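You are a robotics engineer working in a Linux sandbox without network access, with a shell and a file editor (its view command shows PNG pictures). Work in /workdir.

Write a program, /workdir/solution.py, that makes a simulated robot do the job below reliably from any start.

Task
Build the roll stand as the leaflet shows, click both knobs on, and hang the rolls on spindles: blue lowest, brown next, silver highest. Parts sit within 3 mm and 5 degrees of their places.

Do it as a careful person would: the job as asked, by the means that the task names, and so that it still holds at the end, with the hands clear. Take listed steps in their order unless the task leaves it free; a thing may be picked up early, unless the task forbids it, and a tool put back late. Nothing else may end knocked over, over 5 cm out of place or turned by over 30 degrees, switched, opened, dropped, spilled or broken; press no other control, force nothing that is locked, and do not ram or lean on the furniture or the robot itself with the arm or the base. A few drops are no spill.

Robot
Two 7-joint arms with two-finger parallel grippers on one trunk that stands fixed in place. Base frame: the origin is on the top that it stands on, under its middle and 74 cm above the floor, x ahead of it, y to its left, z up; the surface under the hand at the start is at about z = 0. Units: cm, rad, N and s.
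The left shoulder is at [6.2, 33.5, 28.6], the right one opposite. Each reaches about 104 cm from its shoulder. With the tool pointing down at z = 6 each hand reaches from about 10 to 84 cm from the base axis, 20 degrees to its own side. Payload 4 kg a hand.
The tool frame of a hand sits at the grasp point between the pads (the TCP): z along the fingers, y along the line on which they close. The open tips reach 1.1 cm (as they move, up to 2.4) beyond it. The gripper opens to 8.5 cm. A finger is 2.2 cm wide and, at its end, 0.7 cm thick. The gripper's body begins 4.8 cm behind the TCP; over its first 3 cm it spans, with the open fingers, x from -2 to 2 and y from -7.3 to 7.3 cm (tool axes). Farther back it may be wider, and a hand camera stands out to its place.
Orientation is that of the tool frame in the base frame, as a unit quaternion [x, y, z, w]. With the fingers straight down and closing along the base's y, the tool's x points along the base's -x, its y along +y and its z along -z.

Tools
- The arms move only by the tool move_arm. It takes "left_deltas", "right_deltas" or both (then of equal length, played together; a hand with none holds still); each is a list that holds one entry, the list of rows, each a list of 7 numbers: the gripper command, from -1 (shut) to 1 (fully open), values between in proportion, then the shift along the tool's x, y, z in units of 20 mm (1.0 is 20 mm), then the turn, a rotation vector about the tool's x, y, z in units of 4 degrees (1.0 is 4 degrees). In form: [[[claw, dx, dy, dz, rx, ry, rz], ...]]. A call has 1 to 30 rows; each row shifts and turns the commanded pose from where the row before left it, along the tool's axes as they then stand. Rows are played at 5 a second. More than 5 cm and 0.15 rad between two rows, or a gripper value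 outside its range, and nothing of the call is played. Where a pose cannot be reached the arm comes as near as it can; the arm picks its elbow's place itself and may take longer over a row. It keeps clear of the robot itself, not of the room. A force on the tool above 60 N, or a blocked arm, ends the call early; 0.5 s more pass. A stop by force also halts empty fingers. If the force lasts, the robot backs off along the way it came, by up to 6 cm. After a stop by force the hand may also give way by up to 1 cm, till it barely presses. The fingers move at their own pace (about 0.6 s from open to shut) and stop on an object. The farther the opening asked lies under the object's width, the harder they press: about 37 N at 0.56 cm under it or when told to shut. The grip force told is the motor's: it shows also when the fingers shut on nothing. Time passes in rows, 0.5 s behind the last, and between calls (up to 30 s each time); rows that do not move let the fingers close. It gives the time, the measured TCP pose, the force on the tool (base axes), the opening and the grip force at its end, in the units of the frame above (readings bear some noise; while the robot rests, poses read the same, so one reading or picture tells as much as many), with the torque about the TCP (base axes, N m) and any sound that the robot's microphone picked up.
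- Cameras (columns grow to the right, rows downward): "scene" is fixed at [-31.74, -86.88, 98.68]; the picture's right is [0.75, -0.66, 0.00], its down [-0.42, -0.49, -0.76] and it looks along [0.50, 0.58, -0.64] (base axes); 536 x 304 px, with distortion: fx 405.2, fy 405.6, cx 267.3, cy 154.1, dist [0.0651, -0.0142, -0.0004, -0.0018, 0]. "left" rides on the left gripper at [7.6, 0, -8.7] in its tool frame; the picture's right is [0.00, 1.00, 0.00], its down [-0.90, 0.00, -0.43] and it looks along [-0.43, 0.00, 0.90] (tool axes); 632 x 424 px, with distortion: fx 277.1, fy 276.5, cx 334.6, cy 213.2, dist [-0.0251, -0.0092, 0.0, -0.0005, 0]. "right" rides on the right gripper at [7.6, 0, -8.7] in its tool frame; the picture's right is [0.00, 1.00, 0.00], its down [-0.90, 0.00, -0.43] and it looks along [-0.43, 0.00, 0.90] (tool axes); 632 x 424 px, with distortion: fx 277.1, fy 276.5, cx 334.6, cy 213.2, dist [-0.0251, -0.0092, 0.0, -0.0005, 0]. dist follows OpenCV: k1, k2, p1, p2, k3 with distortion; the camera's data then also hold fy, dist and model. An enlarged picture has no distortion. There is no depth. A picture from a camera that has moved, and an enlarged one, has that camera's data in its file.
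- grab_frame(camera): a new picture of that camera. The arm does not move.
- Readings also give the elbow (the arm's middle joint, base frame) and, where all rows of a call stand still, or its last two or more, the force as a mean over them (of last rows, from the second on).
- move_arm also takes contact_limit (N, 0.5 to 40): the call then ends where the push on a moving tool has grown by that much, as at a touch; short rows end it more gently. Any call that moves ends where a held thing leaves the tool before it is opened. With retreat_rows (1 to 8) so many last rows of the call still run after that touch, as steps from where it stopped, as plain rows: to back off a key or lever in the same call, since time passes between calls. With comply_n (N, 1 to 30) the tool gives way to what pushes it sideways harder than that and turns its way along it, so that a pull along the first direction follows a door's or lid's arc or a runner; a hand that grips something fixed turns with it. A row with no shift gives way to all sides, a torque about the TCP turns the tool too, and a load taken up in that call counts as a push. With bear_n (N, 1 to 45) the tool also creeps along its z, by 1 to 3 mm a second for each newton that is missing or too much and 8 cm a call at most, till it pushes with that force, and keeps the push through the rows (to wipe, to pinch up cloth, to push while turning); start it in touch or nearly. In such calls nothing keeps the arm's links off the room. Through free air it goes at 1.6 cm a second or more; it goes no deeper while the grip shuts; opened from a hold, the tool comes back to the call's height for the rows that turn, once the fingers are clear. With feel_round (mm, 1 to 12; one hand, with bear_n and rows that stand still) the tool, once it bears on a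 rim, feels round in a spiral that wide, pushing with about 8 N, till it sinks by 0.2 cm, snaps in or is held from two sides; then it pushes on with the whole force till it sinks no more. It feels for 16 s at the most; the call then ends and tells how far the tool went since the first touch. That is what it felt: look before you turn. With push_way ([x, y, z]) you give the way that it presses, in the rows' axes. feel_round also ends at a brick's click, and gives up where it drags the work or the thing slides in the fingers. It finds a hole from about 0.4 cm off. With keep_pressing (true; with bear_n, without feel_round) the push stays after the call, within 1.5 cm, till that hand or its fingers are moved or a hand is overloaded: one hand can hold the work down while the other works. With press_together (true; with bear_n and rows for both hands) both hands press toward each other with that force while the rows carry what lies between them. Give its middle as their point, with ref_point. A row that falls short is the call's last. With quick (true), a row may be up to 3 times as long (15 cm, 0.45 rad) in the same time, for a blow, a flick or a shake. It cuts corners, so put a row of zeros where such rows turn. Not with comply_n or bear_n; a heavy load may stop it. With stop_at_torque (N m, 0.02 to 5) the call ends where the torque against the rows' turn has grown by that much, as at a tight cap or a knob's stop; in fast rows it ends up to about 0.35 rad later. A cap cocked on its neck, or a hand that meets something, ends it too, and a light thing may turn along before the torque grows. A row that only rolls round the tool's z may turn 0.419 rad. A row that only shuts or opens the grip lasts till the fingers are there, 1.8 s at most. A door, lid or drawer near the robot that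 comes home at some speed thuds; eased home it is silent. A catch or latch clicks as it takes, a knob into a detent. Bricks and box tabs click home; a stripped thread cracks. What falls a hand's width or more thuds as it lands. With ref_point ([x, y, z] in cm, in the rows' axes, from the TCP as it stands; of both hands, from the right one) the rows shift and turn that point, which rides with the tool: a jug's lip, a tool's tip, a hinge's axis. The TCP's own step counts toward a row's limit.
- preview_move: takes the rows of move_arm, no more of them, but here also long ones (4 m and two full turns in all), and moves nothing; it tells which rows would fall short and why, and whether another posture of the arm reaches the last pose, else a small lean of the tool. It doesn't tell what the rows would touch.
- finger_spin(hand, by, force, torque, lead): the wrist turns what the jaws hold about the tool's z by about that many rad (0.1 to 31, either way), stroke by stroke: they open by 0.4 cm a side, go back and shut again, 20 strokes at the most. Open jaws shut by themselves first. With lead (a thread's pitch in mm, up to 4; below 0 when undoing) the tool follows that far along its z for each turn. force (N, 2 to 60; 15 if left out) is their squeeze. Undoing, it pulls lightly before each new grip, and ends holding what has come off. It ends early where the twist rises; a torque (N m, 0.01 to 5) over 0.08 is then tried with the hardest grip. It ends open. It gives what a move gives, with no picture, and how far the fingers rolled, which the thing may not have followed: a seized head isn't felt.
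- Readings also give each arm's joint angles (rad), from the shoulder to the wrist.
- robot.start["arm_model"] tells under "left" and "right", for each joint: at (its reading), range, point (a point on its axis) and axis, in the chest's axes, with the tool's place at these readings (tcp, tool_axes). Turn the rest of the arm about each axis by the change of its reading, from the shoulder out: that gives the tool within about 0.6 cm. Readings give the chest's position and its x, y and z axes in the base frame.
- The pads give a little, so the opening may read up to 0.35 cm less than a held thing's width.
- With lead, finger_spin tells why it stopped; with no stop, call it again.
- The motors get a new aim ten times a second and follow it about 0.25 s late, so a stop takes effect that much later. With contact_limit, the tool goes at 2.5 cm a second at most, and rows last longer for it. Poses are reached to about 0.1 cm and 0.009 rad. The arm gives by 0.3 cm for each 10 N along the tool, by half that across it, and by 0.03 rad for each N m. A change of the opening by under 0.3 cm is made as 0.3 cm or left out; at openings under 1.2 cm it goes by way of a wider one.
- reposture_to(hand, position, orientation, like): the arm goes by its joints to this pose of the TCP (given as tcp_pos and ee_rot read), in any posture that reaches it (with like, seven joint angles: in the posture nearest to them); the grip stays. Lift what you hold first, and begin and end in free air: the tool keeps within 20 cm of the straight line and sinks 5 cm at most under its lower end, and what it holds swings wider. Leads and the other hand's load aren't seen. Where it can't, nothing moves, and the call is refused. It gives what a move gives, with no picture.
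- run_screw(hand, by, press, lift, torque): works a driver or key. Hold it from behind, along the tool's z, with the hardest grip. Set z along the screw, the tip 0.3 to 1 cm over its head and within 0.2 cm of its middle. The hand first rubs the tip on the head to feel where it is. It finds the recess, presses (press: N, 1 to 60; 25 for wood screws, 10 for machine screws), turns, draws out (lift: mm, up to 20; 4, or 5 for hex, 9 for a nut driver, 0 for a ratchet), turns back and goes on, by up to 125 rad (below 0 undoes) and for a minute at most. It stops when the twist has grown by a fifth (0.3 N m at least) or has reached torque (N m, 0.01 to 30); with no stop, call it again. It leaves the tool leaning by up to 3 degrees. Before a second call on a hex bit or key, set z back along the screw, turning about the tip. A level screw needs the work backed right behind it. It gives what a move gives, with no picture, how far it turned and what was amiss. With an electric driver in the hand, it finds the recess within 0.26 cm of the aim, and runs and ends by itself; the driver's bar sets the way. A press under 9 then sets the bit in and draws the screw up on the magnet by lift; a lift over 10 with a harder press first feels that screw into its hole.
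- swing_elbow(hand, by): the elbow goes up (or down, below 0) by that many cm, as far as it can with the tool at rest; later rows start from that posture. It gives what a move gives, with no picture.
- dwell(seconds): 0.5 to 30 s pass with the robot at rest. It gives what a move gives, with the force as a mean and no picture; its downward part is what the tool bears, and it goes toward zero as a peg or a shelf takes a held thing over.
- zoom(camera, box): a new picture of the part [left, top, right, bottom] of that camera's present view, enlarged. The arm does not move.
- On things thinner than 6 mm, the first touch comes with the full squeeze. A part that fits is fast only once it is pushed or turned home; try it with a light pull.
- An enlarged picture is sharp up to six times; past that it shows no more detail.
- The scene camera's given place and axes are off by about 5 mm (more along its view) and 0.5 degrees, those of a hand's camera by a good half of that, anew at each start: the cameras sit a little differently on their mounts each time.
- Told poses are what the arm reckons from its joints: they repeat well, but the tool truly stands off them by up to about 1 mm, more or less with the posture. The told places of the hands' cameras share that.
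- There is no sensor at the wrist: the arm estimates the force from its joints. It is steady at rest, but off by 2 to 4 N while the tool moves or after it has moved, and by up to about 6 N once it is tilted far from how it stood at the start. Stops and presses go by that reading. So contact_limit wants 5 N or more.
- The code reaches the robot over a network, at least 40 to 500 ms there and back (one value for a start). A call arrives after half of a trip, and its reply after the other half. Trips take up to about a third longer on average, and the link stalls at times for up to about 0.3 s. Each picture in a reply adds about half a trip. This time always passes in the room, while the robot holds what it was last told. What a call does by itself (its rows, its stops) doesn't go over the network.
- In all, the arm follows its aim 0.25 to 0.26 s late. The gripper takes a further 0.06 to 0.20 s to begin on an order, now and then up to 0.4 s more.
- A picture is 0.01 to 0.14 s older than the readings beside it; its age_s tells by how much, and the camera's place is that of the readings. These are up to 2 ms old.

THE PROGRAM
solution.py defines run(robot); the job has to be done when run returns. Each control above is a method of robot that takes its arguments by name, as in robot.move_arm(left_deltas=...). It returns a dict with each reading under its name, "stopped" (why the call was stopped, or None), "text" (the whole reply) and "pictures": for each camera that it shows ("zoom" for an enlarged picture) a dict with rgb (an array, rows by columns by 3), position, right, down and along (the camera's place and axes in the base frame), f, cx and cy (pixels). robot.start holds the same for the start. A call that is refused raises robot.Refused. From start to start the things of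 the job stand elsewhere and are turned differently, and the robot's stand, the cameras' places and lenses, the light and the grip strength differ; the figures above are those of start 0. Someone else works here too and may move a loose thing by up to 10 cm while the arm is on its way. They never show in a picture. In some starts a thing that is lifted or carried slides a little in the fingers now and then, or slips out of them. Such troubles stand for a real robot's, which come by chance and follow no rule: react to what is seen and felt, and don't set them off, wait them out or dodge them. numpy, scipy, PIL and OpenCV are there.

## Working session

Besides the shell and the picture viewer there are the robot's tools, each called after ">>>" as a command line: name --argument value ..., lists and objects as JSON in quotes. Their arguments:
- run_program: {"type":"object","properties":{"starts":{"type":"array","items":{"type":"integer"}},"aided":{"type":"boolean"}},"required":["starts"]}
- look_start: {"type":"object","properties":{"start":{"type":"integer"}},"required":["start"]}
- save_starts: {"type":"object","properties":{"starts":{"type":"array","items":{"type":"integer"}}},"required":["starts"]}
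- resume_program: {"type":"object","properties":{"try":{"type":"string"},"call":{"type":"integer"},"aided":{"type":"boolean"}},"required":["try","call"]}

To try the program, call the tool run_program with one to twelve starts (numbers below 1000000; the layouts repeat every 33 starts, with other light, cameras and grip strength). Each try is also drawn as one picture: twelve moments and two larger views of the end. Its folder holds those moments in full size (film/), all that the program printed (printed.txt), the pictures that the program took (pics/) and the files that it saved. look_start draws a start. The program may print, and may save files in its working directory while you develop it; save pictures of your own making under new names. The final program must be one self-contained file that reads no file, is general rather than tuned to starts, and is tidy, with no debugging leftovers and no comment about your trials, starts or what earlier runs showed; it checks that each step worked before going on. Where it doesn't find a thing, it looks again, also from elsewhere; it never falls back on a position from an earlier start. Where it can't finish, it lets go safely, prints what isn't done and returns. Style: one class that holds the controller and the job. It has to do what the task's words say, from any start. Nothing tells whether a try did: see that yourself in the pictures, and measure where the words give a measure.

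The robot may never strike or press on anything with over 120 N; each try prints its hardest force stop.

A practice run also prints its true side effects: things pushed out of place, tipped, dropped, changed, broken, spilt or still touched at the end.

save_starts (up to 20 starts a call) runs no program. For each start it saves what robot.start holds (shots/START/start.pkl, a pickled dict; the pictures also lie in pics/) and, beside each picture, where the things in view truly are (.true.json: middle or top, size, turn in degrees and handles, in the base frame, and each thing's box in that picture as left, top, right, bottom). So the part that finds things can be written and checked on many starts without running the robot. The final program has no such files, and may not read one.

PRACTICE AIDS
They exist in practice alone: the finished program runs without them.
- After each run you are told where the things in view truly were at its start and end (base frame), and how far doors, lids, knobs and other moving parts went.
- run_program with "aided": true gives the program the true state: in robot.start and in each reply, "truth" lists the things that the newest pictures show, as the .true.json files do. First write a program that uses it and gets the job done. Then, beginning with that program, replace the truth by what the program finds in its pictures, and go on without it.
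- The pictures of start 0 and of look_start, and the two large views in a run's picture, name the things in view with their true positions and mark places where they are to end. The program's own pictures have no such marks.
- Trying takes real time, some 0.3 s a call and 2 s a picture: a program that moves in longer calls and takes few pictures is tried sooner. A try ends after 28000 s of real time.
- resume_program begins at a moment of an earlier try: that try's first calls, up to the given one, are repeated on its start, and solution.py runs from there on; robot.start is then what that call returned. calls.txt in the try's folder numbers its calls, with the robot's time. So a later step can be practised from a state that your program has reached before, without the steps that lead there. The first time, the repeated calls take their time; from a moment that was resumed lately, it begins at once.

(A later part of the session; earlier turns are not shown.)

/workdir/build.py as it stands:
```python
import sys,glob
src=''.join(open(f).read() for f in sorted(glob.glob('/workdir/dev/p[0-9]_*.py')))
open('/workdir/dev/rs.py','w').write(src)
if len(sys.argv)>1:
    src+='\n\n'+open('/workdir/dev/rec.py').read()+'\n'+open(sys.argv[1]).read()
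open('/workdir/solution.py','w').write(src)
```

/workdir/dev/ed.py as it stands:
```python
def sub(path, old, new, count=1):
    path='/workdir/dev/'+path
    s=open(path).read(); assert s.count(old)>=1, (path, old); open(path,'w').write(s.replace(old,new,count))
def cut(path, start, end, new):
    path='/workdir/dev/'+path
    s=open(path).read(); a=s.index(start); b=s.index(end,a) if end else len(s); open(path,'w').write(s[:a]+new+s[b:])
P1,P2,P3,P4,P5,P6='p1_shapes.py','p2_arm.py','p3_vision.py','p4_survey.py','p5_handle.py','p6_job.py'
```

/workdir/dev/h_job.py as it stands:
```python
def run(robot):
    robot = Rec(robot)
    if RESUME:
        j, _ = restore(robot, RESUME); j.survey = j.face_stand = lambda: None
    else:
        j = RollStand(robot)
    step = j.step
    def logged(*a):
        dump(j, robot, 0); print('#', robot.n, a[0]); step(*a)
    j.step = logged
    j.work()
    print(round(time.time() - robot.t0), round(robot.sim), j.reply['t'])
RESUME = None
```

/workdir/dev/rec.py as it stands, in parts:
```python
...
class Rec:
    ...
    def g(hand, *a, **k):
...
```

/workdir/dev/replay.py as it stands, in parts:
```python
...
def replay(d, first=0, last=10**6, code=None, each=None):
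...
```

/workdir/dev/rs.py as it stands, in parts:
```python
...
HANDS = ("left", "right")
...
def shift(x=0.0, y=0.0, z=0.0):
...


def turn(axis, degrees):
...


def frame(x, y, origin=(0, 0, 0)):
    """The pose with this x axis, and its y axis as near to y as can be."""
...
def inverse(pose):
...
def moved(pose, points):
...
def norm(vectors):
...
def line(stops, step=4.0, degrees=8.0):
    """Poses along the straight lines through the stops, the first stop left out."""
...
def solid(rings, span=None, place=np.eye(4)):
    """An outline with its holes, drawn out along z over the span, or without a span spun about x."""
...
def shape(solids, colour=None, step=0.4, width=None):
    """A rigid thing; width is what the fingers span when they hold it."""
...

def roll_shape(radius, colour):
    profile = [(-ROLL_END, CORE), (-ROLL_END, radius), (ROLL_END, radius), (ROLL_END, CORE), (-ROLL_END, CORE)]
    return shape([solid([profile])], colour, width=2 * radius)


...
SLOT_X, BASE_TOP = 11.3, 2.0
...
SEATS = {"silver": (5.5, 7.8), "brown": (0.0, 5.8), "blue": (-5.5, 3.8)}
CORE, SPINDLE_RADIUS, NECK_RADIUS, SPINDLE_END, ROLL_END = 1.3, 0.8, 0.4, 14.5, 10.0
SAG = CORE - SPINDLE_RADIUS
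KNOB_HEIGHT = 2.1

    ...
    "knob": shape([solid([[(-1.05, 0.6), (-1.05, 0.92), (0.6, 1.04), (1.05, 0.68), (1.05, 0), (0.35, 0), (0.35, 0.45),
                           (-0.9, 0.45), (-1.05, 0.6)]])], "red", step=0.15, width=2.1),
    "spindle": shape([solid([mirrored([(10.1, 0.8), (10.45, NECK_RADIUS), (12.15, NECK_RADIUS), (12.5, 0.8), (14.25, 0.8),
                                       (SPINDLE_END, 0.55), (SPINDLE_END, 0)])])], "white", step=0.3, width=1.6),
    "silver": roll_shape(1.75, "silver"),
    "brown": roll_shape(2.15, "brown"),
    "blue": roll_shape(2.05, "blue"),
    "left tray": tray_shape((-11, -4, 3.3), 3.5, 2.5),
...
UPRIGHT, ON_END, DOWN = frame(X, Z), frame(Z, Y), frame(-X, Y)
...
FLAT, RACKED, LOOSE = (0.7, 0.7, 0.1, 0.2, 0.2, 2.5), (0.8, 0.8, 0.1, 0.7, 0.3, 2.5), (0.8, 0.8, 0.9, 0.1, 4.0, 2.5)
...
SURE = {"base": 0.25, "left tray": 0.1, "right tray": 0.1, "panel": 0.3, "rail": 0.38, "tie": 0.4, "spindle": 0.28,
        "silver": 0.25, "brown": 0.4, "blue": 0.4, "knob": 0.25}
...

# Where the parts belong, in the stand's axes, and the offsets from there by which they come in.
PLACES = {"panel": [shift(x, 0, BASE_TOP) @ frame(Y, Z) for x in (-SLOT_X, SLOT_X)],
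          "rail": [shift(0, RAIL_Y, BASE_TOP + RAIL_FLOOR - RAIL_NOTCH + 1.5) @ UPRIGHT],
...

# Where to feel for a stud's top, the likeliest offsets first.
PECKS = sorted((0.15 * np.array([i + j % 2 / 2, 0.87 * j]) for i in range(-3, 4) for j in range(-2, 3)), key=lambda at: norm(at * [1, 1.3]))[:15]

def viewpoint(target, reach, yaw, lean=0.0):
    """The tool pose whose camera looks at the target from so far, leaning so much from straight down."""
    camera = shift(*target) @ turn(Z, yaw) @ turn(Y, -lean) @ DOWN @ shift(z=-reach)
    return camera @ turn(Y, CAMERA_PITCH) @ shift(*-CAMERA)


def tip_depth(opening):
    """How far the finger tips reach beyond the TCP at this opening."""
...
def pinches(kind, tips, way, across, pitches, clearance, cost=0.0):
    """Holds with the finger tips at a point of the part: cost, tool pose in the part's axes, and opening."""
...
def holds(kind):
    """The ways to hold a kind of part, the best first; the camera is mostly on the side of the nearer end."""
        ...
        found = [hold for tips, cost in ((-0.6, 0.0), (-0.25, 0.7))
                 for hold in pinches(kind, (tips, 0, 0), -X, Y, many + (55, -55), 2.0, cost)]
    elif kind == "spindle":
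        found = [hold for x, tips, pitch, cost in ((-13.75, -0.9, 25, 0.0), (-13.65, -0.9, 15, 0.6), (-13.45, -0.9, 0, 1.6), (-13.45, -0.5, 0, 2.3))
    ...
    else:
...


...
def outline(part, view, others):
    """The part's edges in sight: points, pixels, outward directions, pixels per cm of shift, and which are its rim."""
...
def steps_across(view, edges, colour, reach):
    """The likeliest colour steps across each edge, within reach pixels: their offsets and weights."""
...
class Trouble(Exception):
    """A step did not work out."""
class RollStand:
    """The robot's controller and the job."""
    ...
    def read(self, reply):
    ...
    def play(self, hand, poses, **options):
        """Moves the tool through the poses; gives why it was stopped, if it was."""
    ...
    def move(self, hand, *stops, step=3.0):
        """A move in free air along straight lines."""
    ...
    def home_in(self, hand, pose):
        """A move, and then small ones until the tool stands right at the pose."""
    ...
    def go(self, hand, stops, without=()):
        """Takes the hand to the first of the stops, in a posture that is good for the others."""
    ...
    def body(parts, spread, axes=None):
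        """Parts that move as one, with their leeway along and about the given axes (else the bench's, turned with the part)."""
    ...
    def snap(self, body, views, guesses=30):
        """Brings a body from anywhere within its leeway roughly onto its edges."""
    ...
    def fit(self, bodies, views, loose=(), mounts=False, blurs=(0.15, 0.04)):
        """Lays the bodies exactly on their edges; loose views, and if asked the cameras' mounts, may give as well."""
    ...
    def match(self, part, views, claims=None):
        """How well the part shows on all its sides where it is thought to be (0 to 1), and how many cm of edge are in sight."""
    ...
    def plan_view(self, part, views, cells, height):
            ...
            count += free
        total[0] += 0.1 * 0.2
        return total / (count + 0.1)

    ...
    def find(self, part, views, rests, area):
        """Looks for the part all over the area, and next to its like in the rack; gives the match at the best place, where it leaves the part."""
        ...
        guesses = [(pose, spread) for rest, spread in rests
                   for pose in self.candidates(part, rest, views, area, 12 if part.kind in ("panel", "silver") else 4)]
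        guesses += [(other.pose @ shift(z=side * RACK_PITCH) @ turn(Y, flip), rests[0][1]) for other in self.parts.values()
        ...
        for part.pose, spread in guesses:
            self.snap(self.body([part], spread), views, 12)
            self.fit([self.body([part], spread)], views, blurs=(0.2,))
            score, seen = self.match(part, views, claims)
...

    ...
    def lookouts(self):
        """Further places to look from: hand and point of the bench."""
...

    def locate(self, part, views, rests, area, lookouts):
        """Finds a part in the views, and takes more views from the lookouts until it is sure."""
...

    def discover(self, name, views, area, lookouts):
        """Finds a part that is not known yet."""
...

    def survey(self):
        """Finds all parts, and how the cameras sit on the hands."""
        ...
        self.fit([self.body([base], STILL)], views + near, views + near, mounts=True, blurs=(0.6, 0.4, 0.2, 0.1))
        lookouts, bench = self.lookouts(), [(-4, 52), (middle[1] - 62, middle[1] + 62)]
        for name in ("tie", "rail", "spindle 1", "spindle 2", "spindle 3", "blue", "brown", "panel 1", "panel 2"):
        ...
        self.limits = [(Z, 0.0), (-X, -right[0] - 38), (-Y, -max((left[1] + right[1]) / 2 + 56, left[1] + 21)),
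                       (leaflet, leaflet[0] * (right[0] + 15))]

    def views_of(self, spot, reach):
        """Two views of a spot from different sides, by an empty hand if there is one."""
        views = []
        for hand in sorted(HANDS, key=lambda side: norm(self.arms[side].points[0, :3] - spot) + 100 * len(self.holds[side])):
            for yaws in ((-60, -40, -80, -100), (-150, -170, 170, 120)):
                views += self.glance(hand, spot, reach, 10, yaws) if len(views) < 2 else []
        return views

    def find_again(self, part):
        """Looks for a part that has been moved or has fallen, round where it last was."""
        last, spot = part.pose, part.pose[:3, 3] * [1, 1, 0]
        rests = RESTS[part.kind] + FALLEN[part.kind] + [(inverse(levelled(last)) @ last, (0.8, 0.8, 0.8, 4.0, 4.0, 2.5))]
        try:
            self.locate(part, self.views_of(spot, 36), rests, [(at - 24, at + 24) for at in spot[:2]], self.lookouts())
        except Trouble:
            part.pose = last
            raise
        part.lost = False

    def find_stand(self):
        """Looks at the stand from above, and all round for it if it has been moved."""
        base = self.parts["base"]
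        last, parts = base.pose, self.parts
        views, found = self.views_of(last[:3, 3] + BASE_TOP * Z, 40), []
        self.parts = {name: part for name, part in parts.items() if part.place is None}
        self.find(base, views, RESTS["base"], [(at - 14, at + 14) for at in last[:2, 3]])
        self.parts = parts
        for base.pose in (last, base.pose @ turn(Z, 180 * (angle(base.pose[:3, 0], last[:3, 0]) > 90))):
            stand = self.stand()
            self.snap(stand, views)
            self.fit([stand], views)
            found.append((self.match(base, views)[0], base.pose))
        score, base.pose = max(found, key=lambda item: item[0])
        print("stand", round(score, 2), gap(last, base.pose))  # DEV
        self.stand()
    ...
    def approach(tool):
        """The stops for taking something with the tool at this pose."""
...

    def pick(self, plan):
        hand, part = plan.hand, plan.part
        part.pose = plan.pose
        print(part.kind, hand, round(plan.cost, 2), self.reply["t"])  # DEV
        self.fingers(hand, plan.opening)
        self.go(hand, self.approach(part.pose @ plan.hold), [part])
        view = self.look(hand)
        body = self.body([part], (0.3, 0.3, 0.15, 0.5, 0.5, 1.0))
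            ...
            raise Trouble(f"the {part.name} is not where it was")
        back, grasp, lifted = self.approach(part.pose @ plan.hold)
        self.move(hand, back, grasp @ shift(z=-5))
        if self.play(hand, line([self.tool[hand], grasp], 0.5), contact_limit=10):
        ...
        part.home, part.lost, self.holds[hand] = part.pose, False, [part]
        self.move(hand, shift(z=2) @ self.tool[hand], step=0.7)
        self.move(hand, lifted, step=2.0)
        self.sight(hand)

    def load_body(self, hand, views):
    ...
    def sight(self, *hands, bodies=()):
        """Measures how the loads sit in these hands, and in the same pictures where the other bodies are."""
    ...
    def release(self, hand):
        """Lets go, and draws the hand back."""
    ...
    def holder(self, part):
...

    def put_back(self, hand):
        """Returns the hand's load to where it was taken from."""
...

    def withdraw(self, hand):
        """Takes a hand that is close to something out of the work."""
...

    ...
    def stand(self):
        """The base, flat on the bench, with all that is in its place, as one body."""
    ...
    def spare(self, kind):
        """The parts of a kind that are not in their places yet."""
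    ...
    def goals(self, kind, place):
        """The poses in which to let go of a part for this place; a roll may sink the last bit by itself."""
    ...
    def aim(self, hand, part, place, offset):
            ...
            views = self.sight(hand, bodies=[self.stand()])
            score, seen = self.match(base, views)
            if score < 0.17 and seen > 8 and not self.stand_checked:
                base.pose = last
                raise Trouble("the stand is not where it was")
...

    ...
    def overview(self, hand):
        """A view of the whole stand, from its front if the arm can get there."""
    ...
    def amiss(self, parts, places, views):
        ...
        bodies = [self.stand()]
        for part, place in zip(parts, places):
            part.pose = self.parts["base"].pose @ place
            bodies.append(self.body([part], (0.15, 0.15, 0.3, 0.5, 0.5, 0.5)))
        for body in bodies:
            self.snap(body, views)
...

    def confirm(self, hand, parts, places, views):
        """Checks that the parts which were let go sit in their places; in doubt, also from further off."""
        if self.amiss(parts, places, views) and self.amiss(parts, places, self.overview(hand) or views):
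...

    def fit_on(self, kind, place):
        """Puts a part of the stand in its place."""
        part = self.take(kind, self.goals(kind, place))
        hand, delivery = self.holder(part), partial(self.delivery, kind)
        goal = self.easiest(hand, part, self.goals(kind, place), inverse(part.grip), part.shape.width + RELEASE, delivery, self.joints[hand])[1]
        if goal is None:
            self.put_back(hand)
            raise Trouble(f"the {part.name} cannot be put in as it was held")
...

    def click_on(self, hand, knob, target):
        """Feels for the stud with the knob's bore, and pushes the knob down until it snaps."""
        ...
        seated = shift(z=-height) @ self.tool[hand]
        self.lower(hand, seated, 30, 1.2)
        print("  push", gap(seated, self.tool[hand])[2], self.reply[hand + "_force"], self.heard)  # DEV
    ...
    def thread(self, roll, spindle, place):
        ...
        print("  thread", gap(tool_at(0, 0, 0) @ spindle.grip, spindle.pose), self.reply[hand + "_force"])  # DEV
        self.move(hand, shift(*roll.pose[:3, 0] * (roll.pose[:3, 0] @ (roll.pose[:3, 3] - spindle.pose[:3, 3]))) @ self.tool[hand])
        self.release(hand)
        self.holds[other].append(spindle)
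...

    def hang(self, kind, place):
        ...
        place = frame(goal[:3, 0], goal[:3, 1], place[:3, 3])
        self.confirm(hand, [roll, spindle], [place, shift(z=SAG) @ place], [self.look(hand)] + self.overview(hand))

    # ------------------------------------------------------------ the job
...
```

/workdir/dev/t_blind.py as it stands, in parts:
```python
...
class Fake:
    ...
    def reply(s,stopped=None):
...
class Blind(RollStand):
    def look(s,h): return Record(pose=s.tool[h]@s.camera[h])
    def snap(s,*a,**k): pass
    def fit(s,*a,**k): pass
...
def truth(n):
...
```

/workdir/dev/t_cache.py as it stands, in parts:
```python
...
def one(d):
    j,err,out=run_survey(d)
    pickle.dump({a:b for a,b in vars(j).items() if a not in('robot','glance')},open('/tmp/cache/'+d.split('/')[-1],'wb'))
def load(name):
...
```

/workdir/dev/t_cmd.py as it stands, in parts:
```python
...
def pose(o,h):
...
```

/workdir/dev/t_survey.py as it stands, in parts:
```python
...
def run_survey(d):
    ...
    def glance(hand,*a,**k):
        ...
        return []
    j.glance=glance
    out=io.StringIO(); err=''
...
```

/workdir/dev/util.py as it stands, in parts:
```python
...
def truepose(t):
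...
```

View /workdir/pics/m.png

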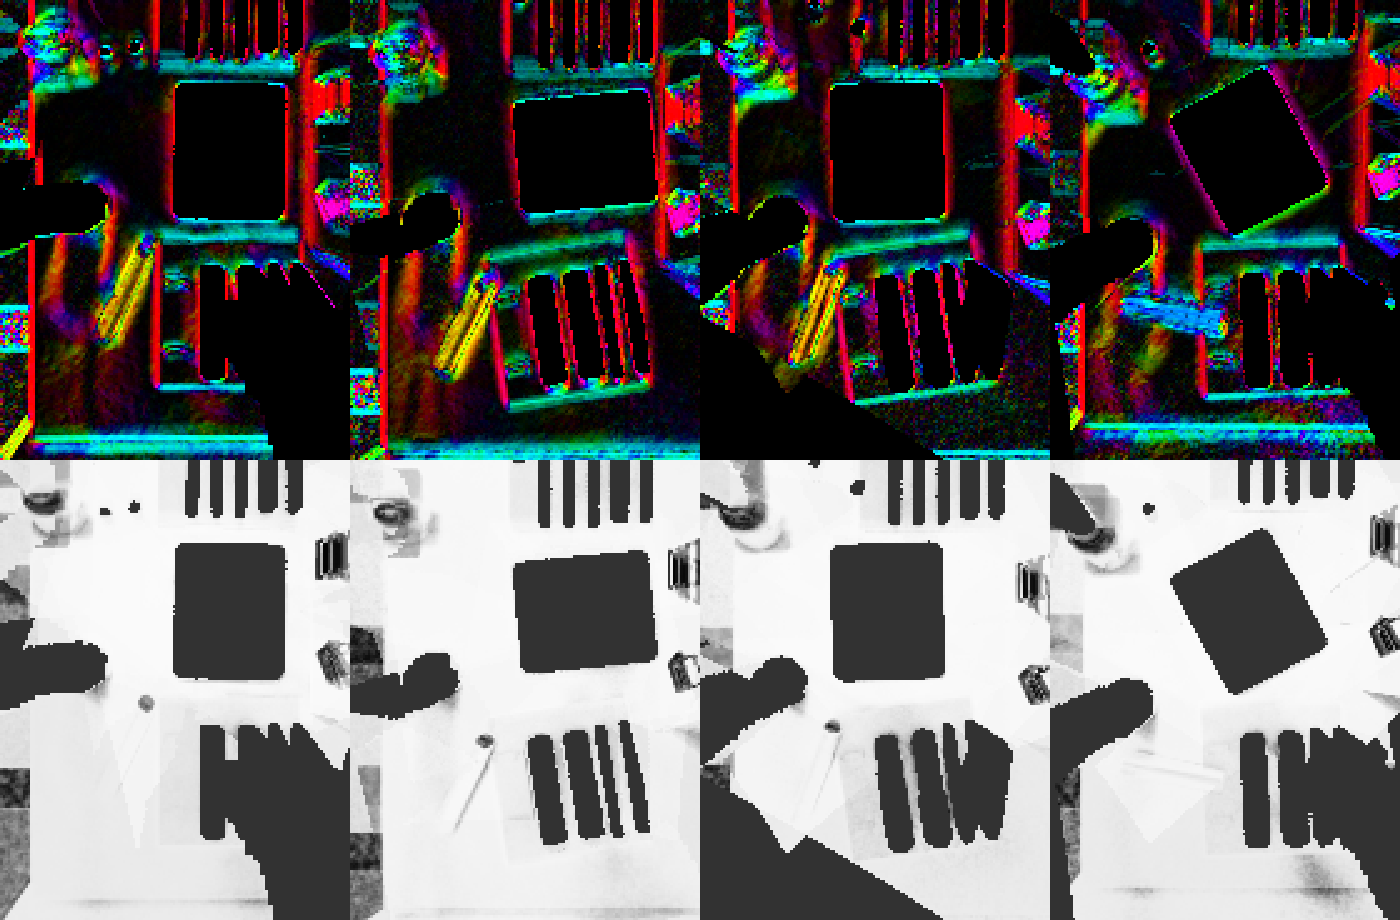

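```bash
cd /workdir/dev; python3 - <<'E'
from ed import *
sub(P3,"""        total[0] += 0.1 * 0.2
        return total / (count + 0.1)""","""        total[0] += 0.1 * (0.2 + 0.7 * total[0].sum() / (count.sum() + 1))
        return total / (count + 0.1)""")
E
cd ..; python3 build.py dev/h_job.py; cd dev; OMP_NUM_THREADS=1 python3 t_sil3.py
```

```text
009_start33 0.5 8 [(0, [0.1, -0.1]), (2, [0.2, 0.4]), (6, [-2.4, 0.3])] [(16.0, 23.0, 3), (-2.0, 49.0, 90), (16.0, 22.0, 12)]
009_start37 0.5 9 [(1, [1.1, -0.3]), (2, [-1.1, -1.5]), (7, [1.5, 1.0])] [(10.0, 18.0, 135), (8.0, 19.0, 150), (10.0, 19.0, 144)]
009_start50 0.4 9 [(8, [0.8, -0.9]), (17, [0.8, 0.2])] [(-2.0, 49.0, 93), (49.0, 15.0, 90), (49.0, 27.0, 90)]
010_start45 0.4 9 [(0, [-0.3, 0.9]), (9, [-0.6, -0.0])] [(8.0, 48.0, 102), (-2.0, 59.0, 90), (8.0, 48.0, 93)]
010_start47 0.4 10 [(5, [0.1, 0.1]), (12, [-2.1, 0.1])] [(-2.0, 68.0, 90), (-2.0, 61.0, 90), (-2.0, 63.0, 90)]
010_start48 0.4 8 [(0, [-0.4, 1.0]), (1, [1.9, -1.3]), (2, [2.6, 0.8])] [(18.0, 28.0, 90), (21.0, 30.0, 87), (19.0, 31.0, 90)]
010_start60 0.4 8 [(0, [-0.3, -1.3]), (3, [1.6, -0.0])] [(14.0, 9.0, 84), (14.0, 10.0, 93), (-2.0, -13.0, 90)]
011_start38 0.4 8 [(0, [-0.8, 0.2]), (1, [1.7, 0.2]), (10, [-0.8, 1.2])] [(17.0, 51.0, 90), (17.0, 49.0, 90), (20.0, 49.0, 90)]
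011_start66 0.4 8 [(0, [-0.1, -1.1]), (1, [0.8, 1.3]), (2, [0.1, -0.1])] [(16.0, 24.0, 3), (15.0, 21.0, 3), (16.0, 23.0, 12)]
012_start68 0.4 12 [(1, [0.2, -1.4]), (2, [1.1, 1.0]), (3, [-0.7, -0.7])] [(-2.0, 59.0, 90), (14.0, 48.0, 3), (14.0, 46.0, 3)]
012_start71 0.4 8 [(0, [-0.7, 0.2]), (1, [1.8, 0.2])] [(17.0, 51.0, 90), (17.0, 49.0, 90), (-2.0, 59.0, 90)]
020_start104 0.4 8 [(0, [-0.7, 0.2]), (1, [1.8, 0.2]), (14, [-0.7, 0.7])] [(17.0, 51.0, 90), (17.0, 49.0, 90), (-2.0, 59.0, 90)]
020_start34 0.4 8 [(1, [-0.1, -1.1]), (15, [2.4, -1.6]), (17, [-2.3, -1.4])] [(22.0, 35.0, 177), (14.0, 51.0, 108), (34.0, 35.0, 0)]
```

```bash
cd /workdir/dev; cat > t_rad.py <<'E'
from t_cache import *
for d in sorted(os.listdir('/tmp/cache')):
    j=load(d); n=int(d.split('start')[1])%33; s=d
    for t in truth(n):
        k,P=truepose(t)
        if k in SEATS and k in j.parts and t['foot_top_z'][1]-t['foot_top_z'][0]<t['size'][1]+.3:
            p=j.parts[k]; p.pose=P; side=[];end=[]
            for v in j.views:
                e=outline(p,v,j.parts.values())
                if len(e.points)<5: continue
                pl,w=steps_across(v,e,p.shape.colour,4); g=norm(e.gain); x=moved(inverse(P),e.points)[:,0]
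                ok=(w[:,0]>.3)&e.rim&(abs(pl[:,0]/g)<.35)
                side+=list((pl[:,0]/g)[ok&(abs(x)<9.9)]); end+=list((pl[:,0]/g)[ok&(abs(x)>9.9)])
            s+=' %s %s z%.1f side %.2f end %.2f |'%(k,t['size'],t['centre'][2],np.mean(side),np.mean(end))
    print(s)
E
python3 t_rad.py
```

```text
009_start33 blue [20.0, 4.1, 4.1] z3.8 side 0.01 end -0.03 | brown [20.0, 4.3, 4.3] z3.9 side 0.06 end -0.02 |
009_start37 blue [20.0, 4.1, 4.1] z3.0 side -0.01 end -0.01 | brown [20.0, 4.3, 4.3] z3.9 side 0.05 end -0.05 |
009_start50 blue [20.0, 4.1, 4.1] z3.8 side 0.01 end -0.04 | brown [20.0, 4.3, 4.3] z3.9 side 0.06 end -0.06 | silver [20.0, 3.5, 3.5] z1.7 side 0.02 end -0.08 |
010_start45 blue [20.0, 4.1, 4.1] z3.8 side 0.03 end -0.05 | brown [20.0, 4.3, 4.3] z3.9 side 0.04 end -0.03 |
010_start47 blue [20.0, 4.1, 4.1] z3.8 side -0.01 end -0.05 | brown [20.0, 4.3, 4.3] z3.9 side 0.02 end -0.01 |
010_start48 brown [20.0, 4.3, 4.3] z3.9 side 0.06 end -0.05 |
010_start60 blue [20.0, 4.1, 4.1] z3.8 side 0.04 end -0.03 | brown [20.0, 4.3, 4.3] z3.9 side 0.06 end -0.03 |
011_start38 blue [20.0, 4.1, 4.1] z3.8 side 0.02 end -0.05 | brown [20.0, 4.3, 4.3] z3.9 side 0.05 end -0.07 |
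011_start66 blue [20.0, 4.1, 4.1] z3.8 side 0.04 end -0.02 | brown [20.0, 4.3, 4.3] z3.9 side 0.05 end -0.00 |
012_start68 blue [20.0, 4.1, 4.1] z3.8 side 0.03 end -0.04 | brown [20.0, 4.3, 4.3] z3.9 side 0.05 end -0.06 |
012_start71 blue [20.0, 4.1, 4.1] z3.8 side 0.02 end -0.05 | brown [20.0, 4.3, 4.3] z3.9 side 0.05 end -0.06 | silver [20.0, 3.5, 3.5] z1.7 side 0.03 end -0.03 |
020_start104 blue [20.0, 4.1, 4.1] z3.8 side 0.02 end -0.03 | brown [20.0, 4.3, 4.3] z3.9 side 0.05 end -0.04 | silver [20.0, 3.5, 3.5] z1.7 side 0.02 end -0.06 |
020_start34 blue [20.0, 4.1, 4.1] z3.8 side 0.02 end -0.03 | brown [20.0, 4.3, 4.3] z3.9 side 0.04 end -0.07 |
```

```bash
cd /workdir/dev; cat > t_ax.py <<'E'
from replay import *
np.set_printoptions(precision=2, suppress=True, linewidth=200)
res=[]
def each(g,j,v,n):
    sp=[p for h in j.holds.values() for p in h if p.kind=='spindle']; ro=[p for h in j.holds.values() for p in h if p.kind in g['SEATS']]
    if sp and ro:
        s,r=sp[0],ro[0]; keep=s.pose,r.pose; ax=r.pose[:3,0]
        b=[j.body([p],(.3,.05,.1,.1,.5,.3)) for p in (r,s)]
        for x in b: j.snap(x,[v])
        j.fit(b,[v])
        t=j.tool[j.holder(r)][:3,0]@ax
        res.append(f"{n} {v.hand} {r.kind} rollhand.x {t:.1f} other side {np.sign(ax@(j.tool[g['OTHER'][j.holder(r)]][:3,3]-r.pose[:3,3]))} believed rel {ax@(keep[1]-keep[0])[:3,3]:.2f} refit roll {ax@(r.pose-keep[1])[:3,3]:.2f} spindle {ax@(s.pose-keep[0])[:3,3]:.2f}  s {np.round(j.match(r,[v]),2)} {np.round(j.match(s,[v]),2)}")
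        s.pose,r.pose=keep
with contextlib.redirect_stdout(io.StringIO()): replay('020_start104',250,10**6,None,each)
print('\n'.join(res))
E
python3 t_ax.py; cat ../runs/020_start104/calls.txt | sed -n '262,277p' | cut -c1-150
```

```text
260 right silver rollhand.x 1.0 other side -1.0 believed rel 62.80 refit roll 0.00 spindle 0.00  s [0. 0.] [ 0.27 25.11]
265 left silver rollhand.x 1.0 other side -1.0 believed rel 4.43 refit roll 0.01 spindle -0.00  s [ 0.61 27.6 ] [ 0.07 27.48]
266 right silver rollhand.x 1.0 other side -1.0 believed rel 4.44 refit roll -0.07 spindle -0.02  s [ 0.3  16.92] [ 0.32 25.71]
267 left silver rollhand.x 1.0 other side -1.0 believed rel 4.44 refit roll -0.00 spindle -0.03  s [ 0.61 27.6 ] [ 0.33 29.16]
268 right silver rollhand.x 1.0 other side -1.0 believed rel 4.44 refit roll -0.03 spindle 0.00  s [ 0.31 16.92] [ 0.32 25.71]
270 left silver rollhand.x 1.0 other side -1.0 believed rel 26.02 refit roll 0.03 spindle 0.00  s [ 0.56 28.  ] [0. 0.]
272 left silver rollhand.x 1.0 other side -1.0 believed rel 23.01 refit roll 0.03 spindle 0.00  s [ 0.56 27.6 ] [0. 0.]
274 left silver rollhand.x 1.0 other side -1.0 believed rel 0.09 refit roll 0.02 spindle -0.18  s [ 0.6 27.6] [0.19 2.76]
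275 right silver rollhand.x 1.0 other side -1.0 believed rel 0.12 refit roll 0.03 spindle 0.00  s [ 0.73 20.8 ] [ 0.23 10.71]
280 right silver rollhand.x 1.0 other side -1.0 believed rel 0.00 refit roll -0.03 spindle -0.09  s [ 0.63 26.08] [ 0.33 15.75]
283 left silver rollhand.x 1.0 other side -1.0 believed rel 0.00 refit roll 0.00 spindle -0.26  s [ 0.43 27.6 ] [0.13 2.85]
285 left silver rollhand.x 1.0 other side -1.0 believed rel 0.00 refit roll 0.00 spindle -0.24  s [ 0.34 27.6 ] [0.11 2.76]
340 right brown rollhand.x 1.0 other side -1.0 believed rel 71.07 refit roll 0.00 spindle 0.01  s [0. 0.] [ 0.2  24.48]
346 left brown rollhand.x 1.0 other side -1.0 believed rel 4.44 refit roll -0.04 spindle -0.05  s [ 0.56 26.4 ] [ 0.26 26.28]
347 right brown rollhand.x 1.0 other side -1.0 believed rel 4.52 refit roll -0.01 spindle 0.03  s [ 0.6 12.8] [ 0.23 25.38]
348 left brown rollhand.x 1.0 other side -1.0 believed rel 4.52 refit roll -0.02 spindle -0.04  s [ 0.63 27.6 ] [ 0.26 25.98]
349 right brown rollhand.x 1.0 other side -1.0 believed rel 4.56 refit roll 0.00 spindle 0.05  s [ 0.61 12.8 ] [ 0.23 25.98]
351 left brown rollhand.x 1.0 other side -1.0 believed rel 26.06 refit roll -0.02 spindle 0.00  s [ 0.68 27.6 ] [0. 0.]
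353 left brown rollhand.x 1.0 other side -1.0 believed rel 23.00 refit roll -0.02 spindle 0.00  s [ 0.68 27.6 ] [0. 0.]
355 left brown rollhand.x 1.0 other side -1.0 believed rel 0.12 refit roll -0.03 spindle -0.19  s [ 0.6 27.6] [0.15 2.67]
356 right brown rollhand.x 1.0 other side -1.0 believed rel 0.11 refit roll 0.04 spindle 0.00  s [ 0.65 18.  ] [0.09 6.39]
361 right brown rollhand.x 1.0 other side -1.0 believed rel 0.00 refit roll -0.00 spindle 0.21  s [ 0.67 19.6 ] [ 0.34 13.41]
364 left brown rollhand.x 1.0 other side -1.0 believed rel 0.00 refit roll 0.04 spindle 0.04  s [ 0.5 27.2] [0.21 3.33]
367 left brown rollhand.x 1.0 other side -1.0 believed rel 0.00 refit roll -0.03 spindle 0.03  s [ 0.54 26.8 ] [0.22 4.17]
416 right blue rollhand.x 1.0 other side -1.0 believed rel 71.19 refit roll 0.00 spindle 0.00  s [0. 0.] [ 0.33 24.78]
422 left blue rollhand.x 1.0 other side -1.0 believed rel 4.40 refit roll 0.02 spindle 0.00  s [ 0.46 25.6 ] [ 0.07 26.28]
423 right blue rollhand.x 1.0 other side -1.0 believed rel 4.61 refit roll 0.02 spindle 0.06  s [ 0.57 12.8 ] [ 0.27 23.07]
424 left blue rollhand.x 1.0 other side -1.0 believed rel 4.61 refit roll -0.07 spindle -0.04  s [ 0.45 26.4 ] [ 0.31 28.05]
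425 right blue rollhand.x 1.0 other side -1.0 believed rel 4.68 refit roll -0.00 spindle 0.08  s [ 0.59 12.8 ] [ 0.27 23.07]
428 left blue rollhand.x 1.0 other side -1.0 believed rel 25.95 refit roll -0.11 spindle 0.00  s [ 0.47 26.  ] [0. 0.]
430 left blue rollhand.x 1.0 other side -1.0 believed rel 22.99 refit roll -0.11 spindle 0.00  s [ 0.48 26.  ] [0. 0.]
432 left blue rollhand.x 1.0 other side -1.0 believed rel -0.01 refit roll -0.11 spindle -0.11  s [ 0.46 25.6 ] [0.25 3.33]
433 right blue rollhand.x 1.0 other side -1.0 believed rel 0.12 refit roll 0.02 spindle 0.01  s [ 0.54 18.8 ] [0.13 6.27]
438 right blue rollhand.x 1.0 other side -1.0 believed rel 0.00 refit roll -0.10 spindle 0.25  s [ 0.53 21.2 ] [ 0.33 12.21]
441 left blue rollhand.x 1.0 other side -1.0 believed rel 0.00 refit roll -0.00 spindle -0.10  s [ 0.56 25.6 ] [0.18 3.03]
445 left blue rollhand.x 1.0 other side -1.0 believed rel 0.00 refit roll 0.01 spindle -0.09  s [ 0.56 24.8 ] [0.2  3.03]
262 434.4 s move_arm
263 437.4 s move_arm
264 439.7 s move_arm
265 439.8 s grab_frame
266 440.0 s grab_frame
267 440.4 s grab_frame
268 440.6 s grab_frame
269 443.7 s move_arm
270 443.8 s grab_frame
271 445.9 s move_arm
272 446.0 s grab_frame
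273 455.8 s move_arm
274 455.9 s grab_frame
275 456.1 s grab_frame
276 457.2 s move_arm
277 458.2 s move_arm
```

```bash
cd /workdir/dev; python3 - <<'E'
from ed import *
sub(P1,'''def roll_shape(radius, colour):
    profile = [(-ROLL_END, CORE), (-ROLL_END, radius), (ROLL_END, radius), (ROLL_END, CORE), (-ROLL_END, CORE)]
    return shape([solid([profile])], colour, width=2 * radius)''','''def roll_shape(radius, width, colour):
    profile = [(-ROLL_END, CORE), (-ROLL_END, radius), (ROLL_END, radius), (ROLL_END, CORE), (-ROLL_END, CORE)]
    return shape([solid([profile])], colour, width=width)''')
sub(P1,'roll_shape(1.75, "silver")','roll_shape(1.77, 3.5, "silver")')
sub(P1,'roll_shape(2.15, "brown")','roll_shape(2.2, 4.3, "brown")')
sub(P1,'roll_shape(2.05, "blue")','roll_shape(2.07, 4.1, "blue")')
sub(P1,'1.3, 0.8, 0.4, 14.5, 10.0','1.3, 0.8, 0.4, 14.5, 9.97')
sub(P1,'''
# Where the parts belong''','''STANCES = [ON_END, ON_END @ turn(Z, 180)] + [turn(Z, yaw) for yaw in range(0, 360, 30)]

# Where the parts belong''')
sub(P3,'''12 if part.kind in ("panel", "silver") else 4)''','''{"panel": 10, "silver": 16}.get(part.kind, 4))''')
sub(P3,"self.snap(self.body([part], spread), views, 12)","self.snap(self.body([part], spread), views, 80)")
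sub(P3,"self.fit([self.body([part], spread)], views, blurs=(0.2,))","self.snap(self.body([part], 0.6 * np.array(spread)), views)")
cut(P4,"    def locate(","    def discover",'''    def views_of(self, spot, reach):
        """Two views of a spot from different sides, by an empty hand if there is one."""
        views = []
        for hand in sorted(HANDS, key=lambda side: norm(self.arms[side].points[0, :3] - spot) + 100 * len(self.holds[side])):
            for yaws in ((-60, -40, -80, -10, 20), (-150, -170, -120, 170, 120)):
                views += self.glance(hand, spot, reach, 18, yaws) if len(views) < 2 else []
        return views

    def locate(self, part, views, rests, area, lookouts):
        """Finds a part in the views; until it is sure it takes more, first of the likeliest place and then from the lookouts."""
        score = self.find(part, views, rests, area)
        if score < SURE[part.kind]:
            views += self.views_of(part.pose[:3, 3] * [1, 1, 0], 36)
            while (score := self.find(part, views, rests, area)) < SURE[part.kind] and lookouts:
                views += self.glance(*lookouts.pop(0), 44)
        print(part.name, round(score, 2), part.pose[:3, 3].round(1))  # DEV
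        if score < 0.7 * SURE[part.kind]:
            raise Trouble(f"the {part.name} is nowhere to be seen")

    def examine(self, part):
        """Looks closely at a loose part, to tell exactly where it rests, and a knob on which end or side."""
        views, found = self.views_of(part.pose[:3, 3], 18 + part.shape.radius), []
        self.snap(self.body([part], LOOSE), views, 80)
        for part.pose in [shift(*part.pose[:3, 3]) @ stance for stance in STANCES] if part.kind == "knob" else [part.pose]:
            body = self.body([part], (0.2, 0.2, 0.3, 0.1, 1.0, 10 / part.shape.radius))
            self.snap(body, views)
            self.fit([body], views)
            found.append((self.match(part, views)[0], part.pose))
        score, part.pose = max(found, key=lambda item: item[0])
        print(" examine", part.name, len(views), np.array([s for s, _ in found]), part.pose[:3, 3], part.pose[:3, 0])  # DEV
        if part.kind == "knob":
            part.pose[2, 3] = max(round(part.pose[2, 3]), 1) + 0.04

''')
cut(P4,"""    def views_of(self, spot, reach):
        \"\"\"Two views of a spot from different sides, by an empty hand if there is one.\"\"\"
        views = []
        for hand in sorted(HANDS, key=lambda side: norm(self.arms[side].points[0, :3] - spot) + 100 * len(self.holds[side])):
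            for yaws in ((-60, -40, -80, -100)""","    def find_again","")
sub(P4,"[(-4, 52), (middle[1] - 62","[(1, 52), (middle[1] - 62")
sub(P4,'''                       (leaflet, leaflet[0] * (right[0] + 15))]
''','''                       (leaflet, leaflet[0] * (right[0] + 15))]
        for name in ("knob 1", "knob 2", "silver"):
            self.examine(self.parts[name])
''')
sub(P4,'''            raise
        part.lost = False
''','''            raise
        part.lost = False
        self.examine(part)
''')
E
cat > h_survey.py <<'E'
def run(robot):
    robot = Rec(robot); j = RollStand(robot)
    try: j.survey()
    except Trouble as e: print(e)
    print(round(time.time() - robot.t0), round(robot.sim), j.reply['t'])
E
sed -i 's/j.glance=glance/j.glance=glance; j.examine=lambda p:None; j.views_of=lambda *a:[]/' t_survey.py; sed -i "s/('robot','glance')/('robot','glance','examine','views_of')/" t_cache.py
cd ..; python3 build.py dev/h_survey.py; cd dev;  time OMP_NUM_THREADS=1 python3 t_survey.py 020 012 011 010 009
```

```text
009_start33  19s [ 0.08 -0.03 -0.28 -0.11 -0.21 -0.13] [-0.05  0.33 -0.23 -0.04 -0.2   0.15]
    kn(-2.2 18.8 -0.1)
009_start37  29s [-0.39  0.38  0.03  0.09  0.32 -0.03] [-0.    0.3  -0.02  0.39  0.16 -0.02]
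   
009_start50  26s [-0.   -0.15  0.02 -0.08 -0.14 -0.44] [ 0.22  0.21  0.17  0.04 -0.21 -0.27]
    br(0.0 -0.0 0.4)
010_start45  24s [-0.01 -0.31 -0.43  0.18  0.28  0.22] [ 0.12 -0.08  0.16  0.13  0.16 -0.04]
    si(0.3 0.2 1.2)
010_start47  18s [-0.01  0.02 -0.38 -0.4   0.01 -0.26] [ 0.13  0.05 -0.36  0.2   0.   -0.01]
    bl(0.2 0.3 -0.8) br(0.2 -0.0 -0.2)
010_start48  21s [ 0.16  0.06  0.01  0.08 -0.03  0.3 ] [ 0.1   0.26 -0.68 -0.24  0.12  0.22]
    bl(-0.0 0.3 -0.3)
010_start60  20s [ 0.05  0.08  0.26 -0.2  -0.13 -0.27] [-0.12  0.07 -0.07 -0.15  0.49 -0.02]
    br(-0.0 0.0 0.3)
011_start38  21s [ 0.03  0.03 -0.16 -0.25 -0.22  0.1 ] [ 0.02 -0.04 -0.2  -0.18  0.18  0.2 ]
   
011_start66  20s [-0.16 -0.36 -0.36  0.16 -0.18  0.18] [ 0.04  0.17 -0.33 -0.33 -0.13  0.07]
    kn(-2.2 18.8 -0.0)
012_start68  19s [ 0.16 -0.64 -0.53 -0.33  0.01  0.11] [-0.11  0.35 -0.2  -0.25 -0.11 -0.1 ]
    si(-0.1 0.2 -0.3)
012_start71  20s [ 0.02  0.08  0.19 -0.33 -0.39 -0.13] [ 0.09  0.1  -0.8  -0.03  0.14 -0.2 ]
   
020_start104  20s [-0.23 -0.03 -1.01 -0.07  0.03 -0.35] [ 0.1  -0.28 -0.32 -0.19  0.18  0.09]
   
020_start34  21s [-0.26  0.04  0.28 -0.24  0.13  0.09] [ 0.06 -0.16 -0.38  0.02  0.04 -0.24]
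   
real	2m28.693s
user	4m40.221s
sys	0m1.295s
```

```bash
cd /workdir/dev; python3 - <<'E'
from ed import *
# knob holds for turning it over
sub(P1,'''                 for hold in pinches(kind, (tips, 0, 0), -X, Y, many + (55, -55), 2.0, cost)]
''','''                 for hold in pinches(kind, (tips, 0, 0), -X, Y, many, 2.0, cost)]
        found += [(4.0, frame(np.cross(Y, (a, 0, b)), Y) @ shift(z=-tip_depth(KNOB_WIDTH)), KNOB_WIDTH + 2.0) for a in (-1, 1) for b in (-1, 1)]
''')
sub(P1,"KNOB_HEIGHT = 2.1","KNOB_HEIGHT = KNOB_WIDTH = 2.1")
sub(P1,'"red", step=0.15, width=2.1)','"red", step=0.15, width=KNOB_WIDTH)')
cut(P1,"# Where to feel for a stud's top","\n\ndef viewpoint","""# Where a stud may be, from where it was seen.
NEARBY = np.array(list(itertools.product(np.linspace(-0.6, 0.6, 41), repeat=2)))
""")
sub(P4,'for name in ("knob 1", "knob 2", "silver"):\n            self.examine','for name in ("silver", "blue", "brown", "knob 1", "knob 2"):\n            self.examine')
# pick in two halves
sub(P5,'''    def pick(self, plan):
        hand, part = plan.hand, plan.part
''','''    def seize(self, plan):
        """Looks at the part from close by, and takes hold of it."""
        hand, part = plan.hand, plan.part
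''')
sub(P5,"        back, grasp, lifted = self.approach(part.pose @ plan.hold)\n        self.move(hand, back, grasp @ shift(z=-5))","        back, grasp, _ = self.approach(part.pose @ plan.hold)\n        self.move(hand, back, grasp @ shift(z=-5))")
sub(P5,'''        self.move(hand, shift(z=2) @ self.tool[hand], step=0.7)
        self.move(hand, lifted, step=2.0)
        self.sight(hand)
''','''
    def pick(self, plan):
        self.seize(plan)
        for rise, step in ((2, 0.7), (5, 2.0)):
            self.move(plan.hand, shift(z=rise) @ self.tool[plan.hand], step=step)
        self.sight(plan.hand)
''')
cut(P5,"    def put_back(","    def withdraw",'''    def set_down(self, hand, pose=None):
        """Puts the hand's load down in this pose, else where it was taken from."""
        part = self.holds[hand][0]
        back, grasp, lifted = self.approach((part.home if pose is None else pose) @ inverse(part.grip))
        self.go(hand, [lifted, grasp, back])
        self.lower(hand, grasp, 8)
        self.release(hand)

''')
s=open(P6).read().replace("self.put_back(","self.set_down("); open(P6,'w').write(s)
sub(P6,'''            score, seen = self.match(base, views)
            if score < 0.17 and seen > 8 and not self.stand_checked:
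''','''            scores, seen = np.transpose([self.match(each, views) for each in self.stand().parts])
            print("  stand %.2f" % (scores @ seen / (seen.sum() + 1e-6)), end="")  # DEV
            if scores @ seen < 0.17 * (seen.sum() - 8) and not self.stand_checked:
''')
sub(P6,'''        """Checks that the parts which were let go sit in their places; in doubt, also from further off."""''','''        """Checks that the parts which were let go sit in their places, in doubt also from further off; gives their offsets."""''')
sub(P6,'''        for part, place in zip(parts, places):
            part.place = place
        self.stand()
''','''        offsets = np.array([(inverse(self.parts["base"].pose) @ part.pose - place)[:3, 3] for part, place in zip(parts, places)])
        for part, place in zip(parts, places):
            part.place = place
        self.stand()
        return offsets
''')
sub(P6,'''        """Puts a part of the stand in its place."""
''','''        """Puts a part of the stand in its place."""
        if kind == "knob":
            self.set_up_knob(self.goals(kind, place))
''')
cut(P6,"    def click_on(",'        self.lower(hand, seated, 30','''    def detour(self, knob, goals):
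        """A plan for setting a knob down a quarter turn nearer to upright, at best where it can be taken on to its stud."""
        last, base = knob.pose, self.parts["base"].pose
        stances = [turn(X, 0), turn(X, 180)] if last[2, 0] < -0.5 else [ON_END]
        for spot in [last[:3, 3]] + [moved(base, np.array([0, y, BASE_TOP + KNOB_HEIGHT / 2])) for y in (0, 3, -3)]:
            plan = self.plan(knob, [shift(*spot) @ turn(Z, yaw) @ stance for yaw in range(0, 360, 30) for stance in stances])
            if plan:
                knob.pose = plan.goal
                leads_on = self.plan(knob, goals) if len(stances) == 1 else self.detour(knob, goals)
                knob.pose = last
                if leads_on:
                    return plan
        return None

    def set_up_knob(self, goals):
        """Sees to it that a knob stands upright where a hand can take it straight to this stud."""
        for _ in range(4):
            knobs = sorted(self.spare("knob"), key=lambda knob: -knob.pose[2, 0])
            if any(knob.pose[2, 0] > 0.8 and (self.holder(knob) or self.plan(knob, goals)) for knob in knobs):
                return
            for hand in HANDS:
                if self.holds[hand]:
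                    self.set_down(hand)
            plan = next(filter(None, (self.detour(knob, goals) for knob in knobs)), None)
            if plan is None:
                break
            self.pick(plan)
            self.set_down(plan.hand, plan.goal)
            self.examine(plan.part)
        raise Trouble("no knob can be brought to its stud")

    def feel_for_stud(self, hand, target):
        """Touches down where the stud is likeliest to be until the bore goes over it; a near miss sinks a little into the bevel."""
        odds, misfits, levels = -0.5 * norm(NEARBY / 0.16) ** 2, 0.0, []
        for _ in range(20):
            trial = shift(*NEARBY[np.argmax(odds - misfits)]) @ target
            self.home_in(hand, shift(z=1.6) @ trial)
            height = self.lower(hand, trial, 6, 0.0)
            print(f"  ({(self.tool[hand] - target)[:2, 3]} {height:.2f})", end="")  # DEV
            if height < 0.6:
                return shift(z=-height) @ self.tool[hand]
            away = norm(NEARBY - (self.tool[hand] - target)[:2, 3])
            odds += np.log(1 - 0.9 * np.exp(-(away / 0.1) ** 4))
            levels.append(height + 0.13 / (1 + (away / 0.19) ** 6))
            misfits = 0.5 * len(levels) * np.var(levels, 0) / 0.06 ** 2
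        raise Trouble("the knob does not find its stud")

    def click_on(self, hand, knob, target):
        """Pushes the knob down its stud until it snaps, if need be with the finger tips on its top."""
        self.heard = ""
        seated = self.feel_for_stud(hand, target)
''')
sub(P6,'''        self.move(hand, shift(*roll.pose[:3, 0] * (roll.pose[:3, 0] @ (roll.pose[:3, 3] - spindle.pose[:3, 3]))) @ self.tool[hand])
''','''        short = roll.pose[:3, 0] @ (roll.pose[:3, 3] - spindle.pose[:3, 3])
        if abs(short) > 0.25:
            self.move(hand, shift(*short * roll.pose[:3, 0]) @ self.tool[hand])
''')
sub(P6,'''        self.confirm(hand, [roll, spindle], [place, shift(z=SAG) @ place], [self.look(hand)] + self.overview(hand))
''','''        self.centre(hand, [roll, spindle], [place, shift(z=SAG) @ place])

    def centre(self, hand, parts, places):
        """Checks a roll and its spindle on the stand, and slides them along the notches while they are off the middle."""
        for last_look in (False, False, True):
            off = self.confirm(hand, parts, places, [self.look(hand)] + self.overview(hand))[:, 0]
            if last_look or abs(off).max() < 0.18 or abs(off.mean()) < 0.1 or not (plan := self.plan(parts[1], [])):
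                return
            hand = plan.hand
            self.seize(plan)
            self.play(hand, line([self.tool[hand], shift(*-off.mean() * self.parts["base"].pose[:3, 0]) @ self.tool[hand]], 0.1), contact_limit=8)
            self.release(hand)
''')
E
cd ..; python3 build.py dev/h_survey.py; cd dev; python3 - <<'E'
from util import *
rng=np.random.default_rng(1)
for sig in (.1,.2,.3):
    N=[]
    for t in range(500):
        c=rng.normal(size=2)*sig; odds,mis,lev=-0.5*norm(NEARBY/.16)**2,0.,[]
        for k in range(20):
            p=NEARBY[np.argmax(odds-mis)]+rng.normal(size=2)*.05; r=norm(p-c)
            if r<.085: break
            h=1.2-.13*(r<.19)+rng.normal()*.035; away=norm(NEARBY-p-rng.normal(size=2)*.02)
            odds=odds+np.log(1-.9*np.exp(-(away/.1)**4)); lev.append(h+.13/(1+(away/.19)**6)); mis=.5*len(lev)*np.var(lev,0)/.06**2
        else: k=99
        N.append(k+1)
    print(sig,np.percentile(N,[50,75,90,95,99]))
E
sed -i 's/    def snap(s,\*a,\*\*k): pass/    def snap(s,*a,**k): pass\n    def examine(s,p): pass/' t_blind.py; (OMP_NUM_THREADS=1 python3 t_blind.py 14 17 26 28 3 12 30 6 4 7 8 9 10 11 13 15 > /tmp/blind_all.txt 2>&1 &)
```

```text
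0.1 [ 3.  5.  8.  9. 13.]
0.2 [  6.  10.  15.  20. 100.]
0.3 [ 12. 100. 100. 100. 100.]
```

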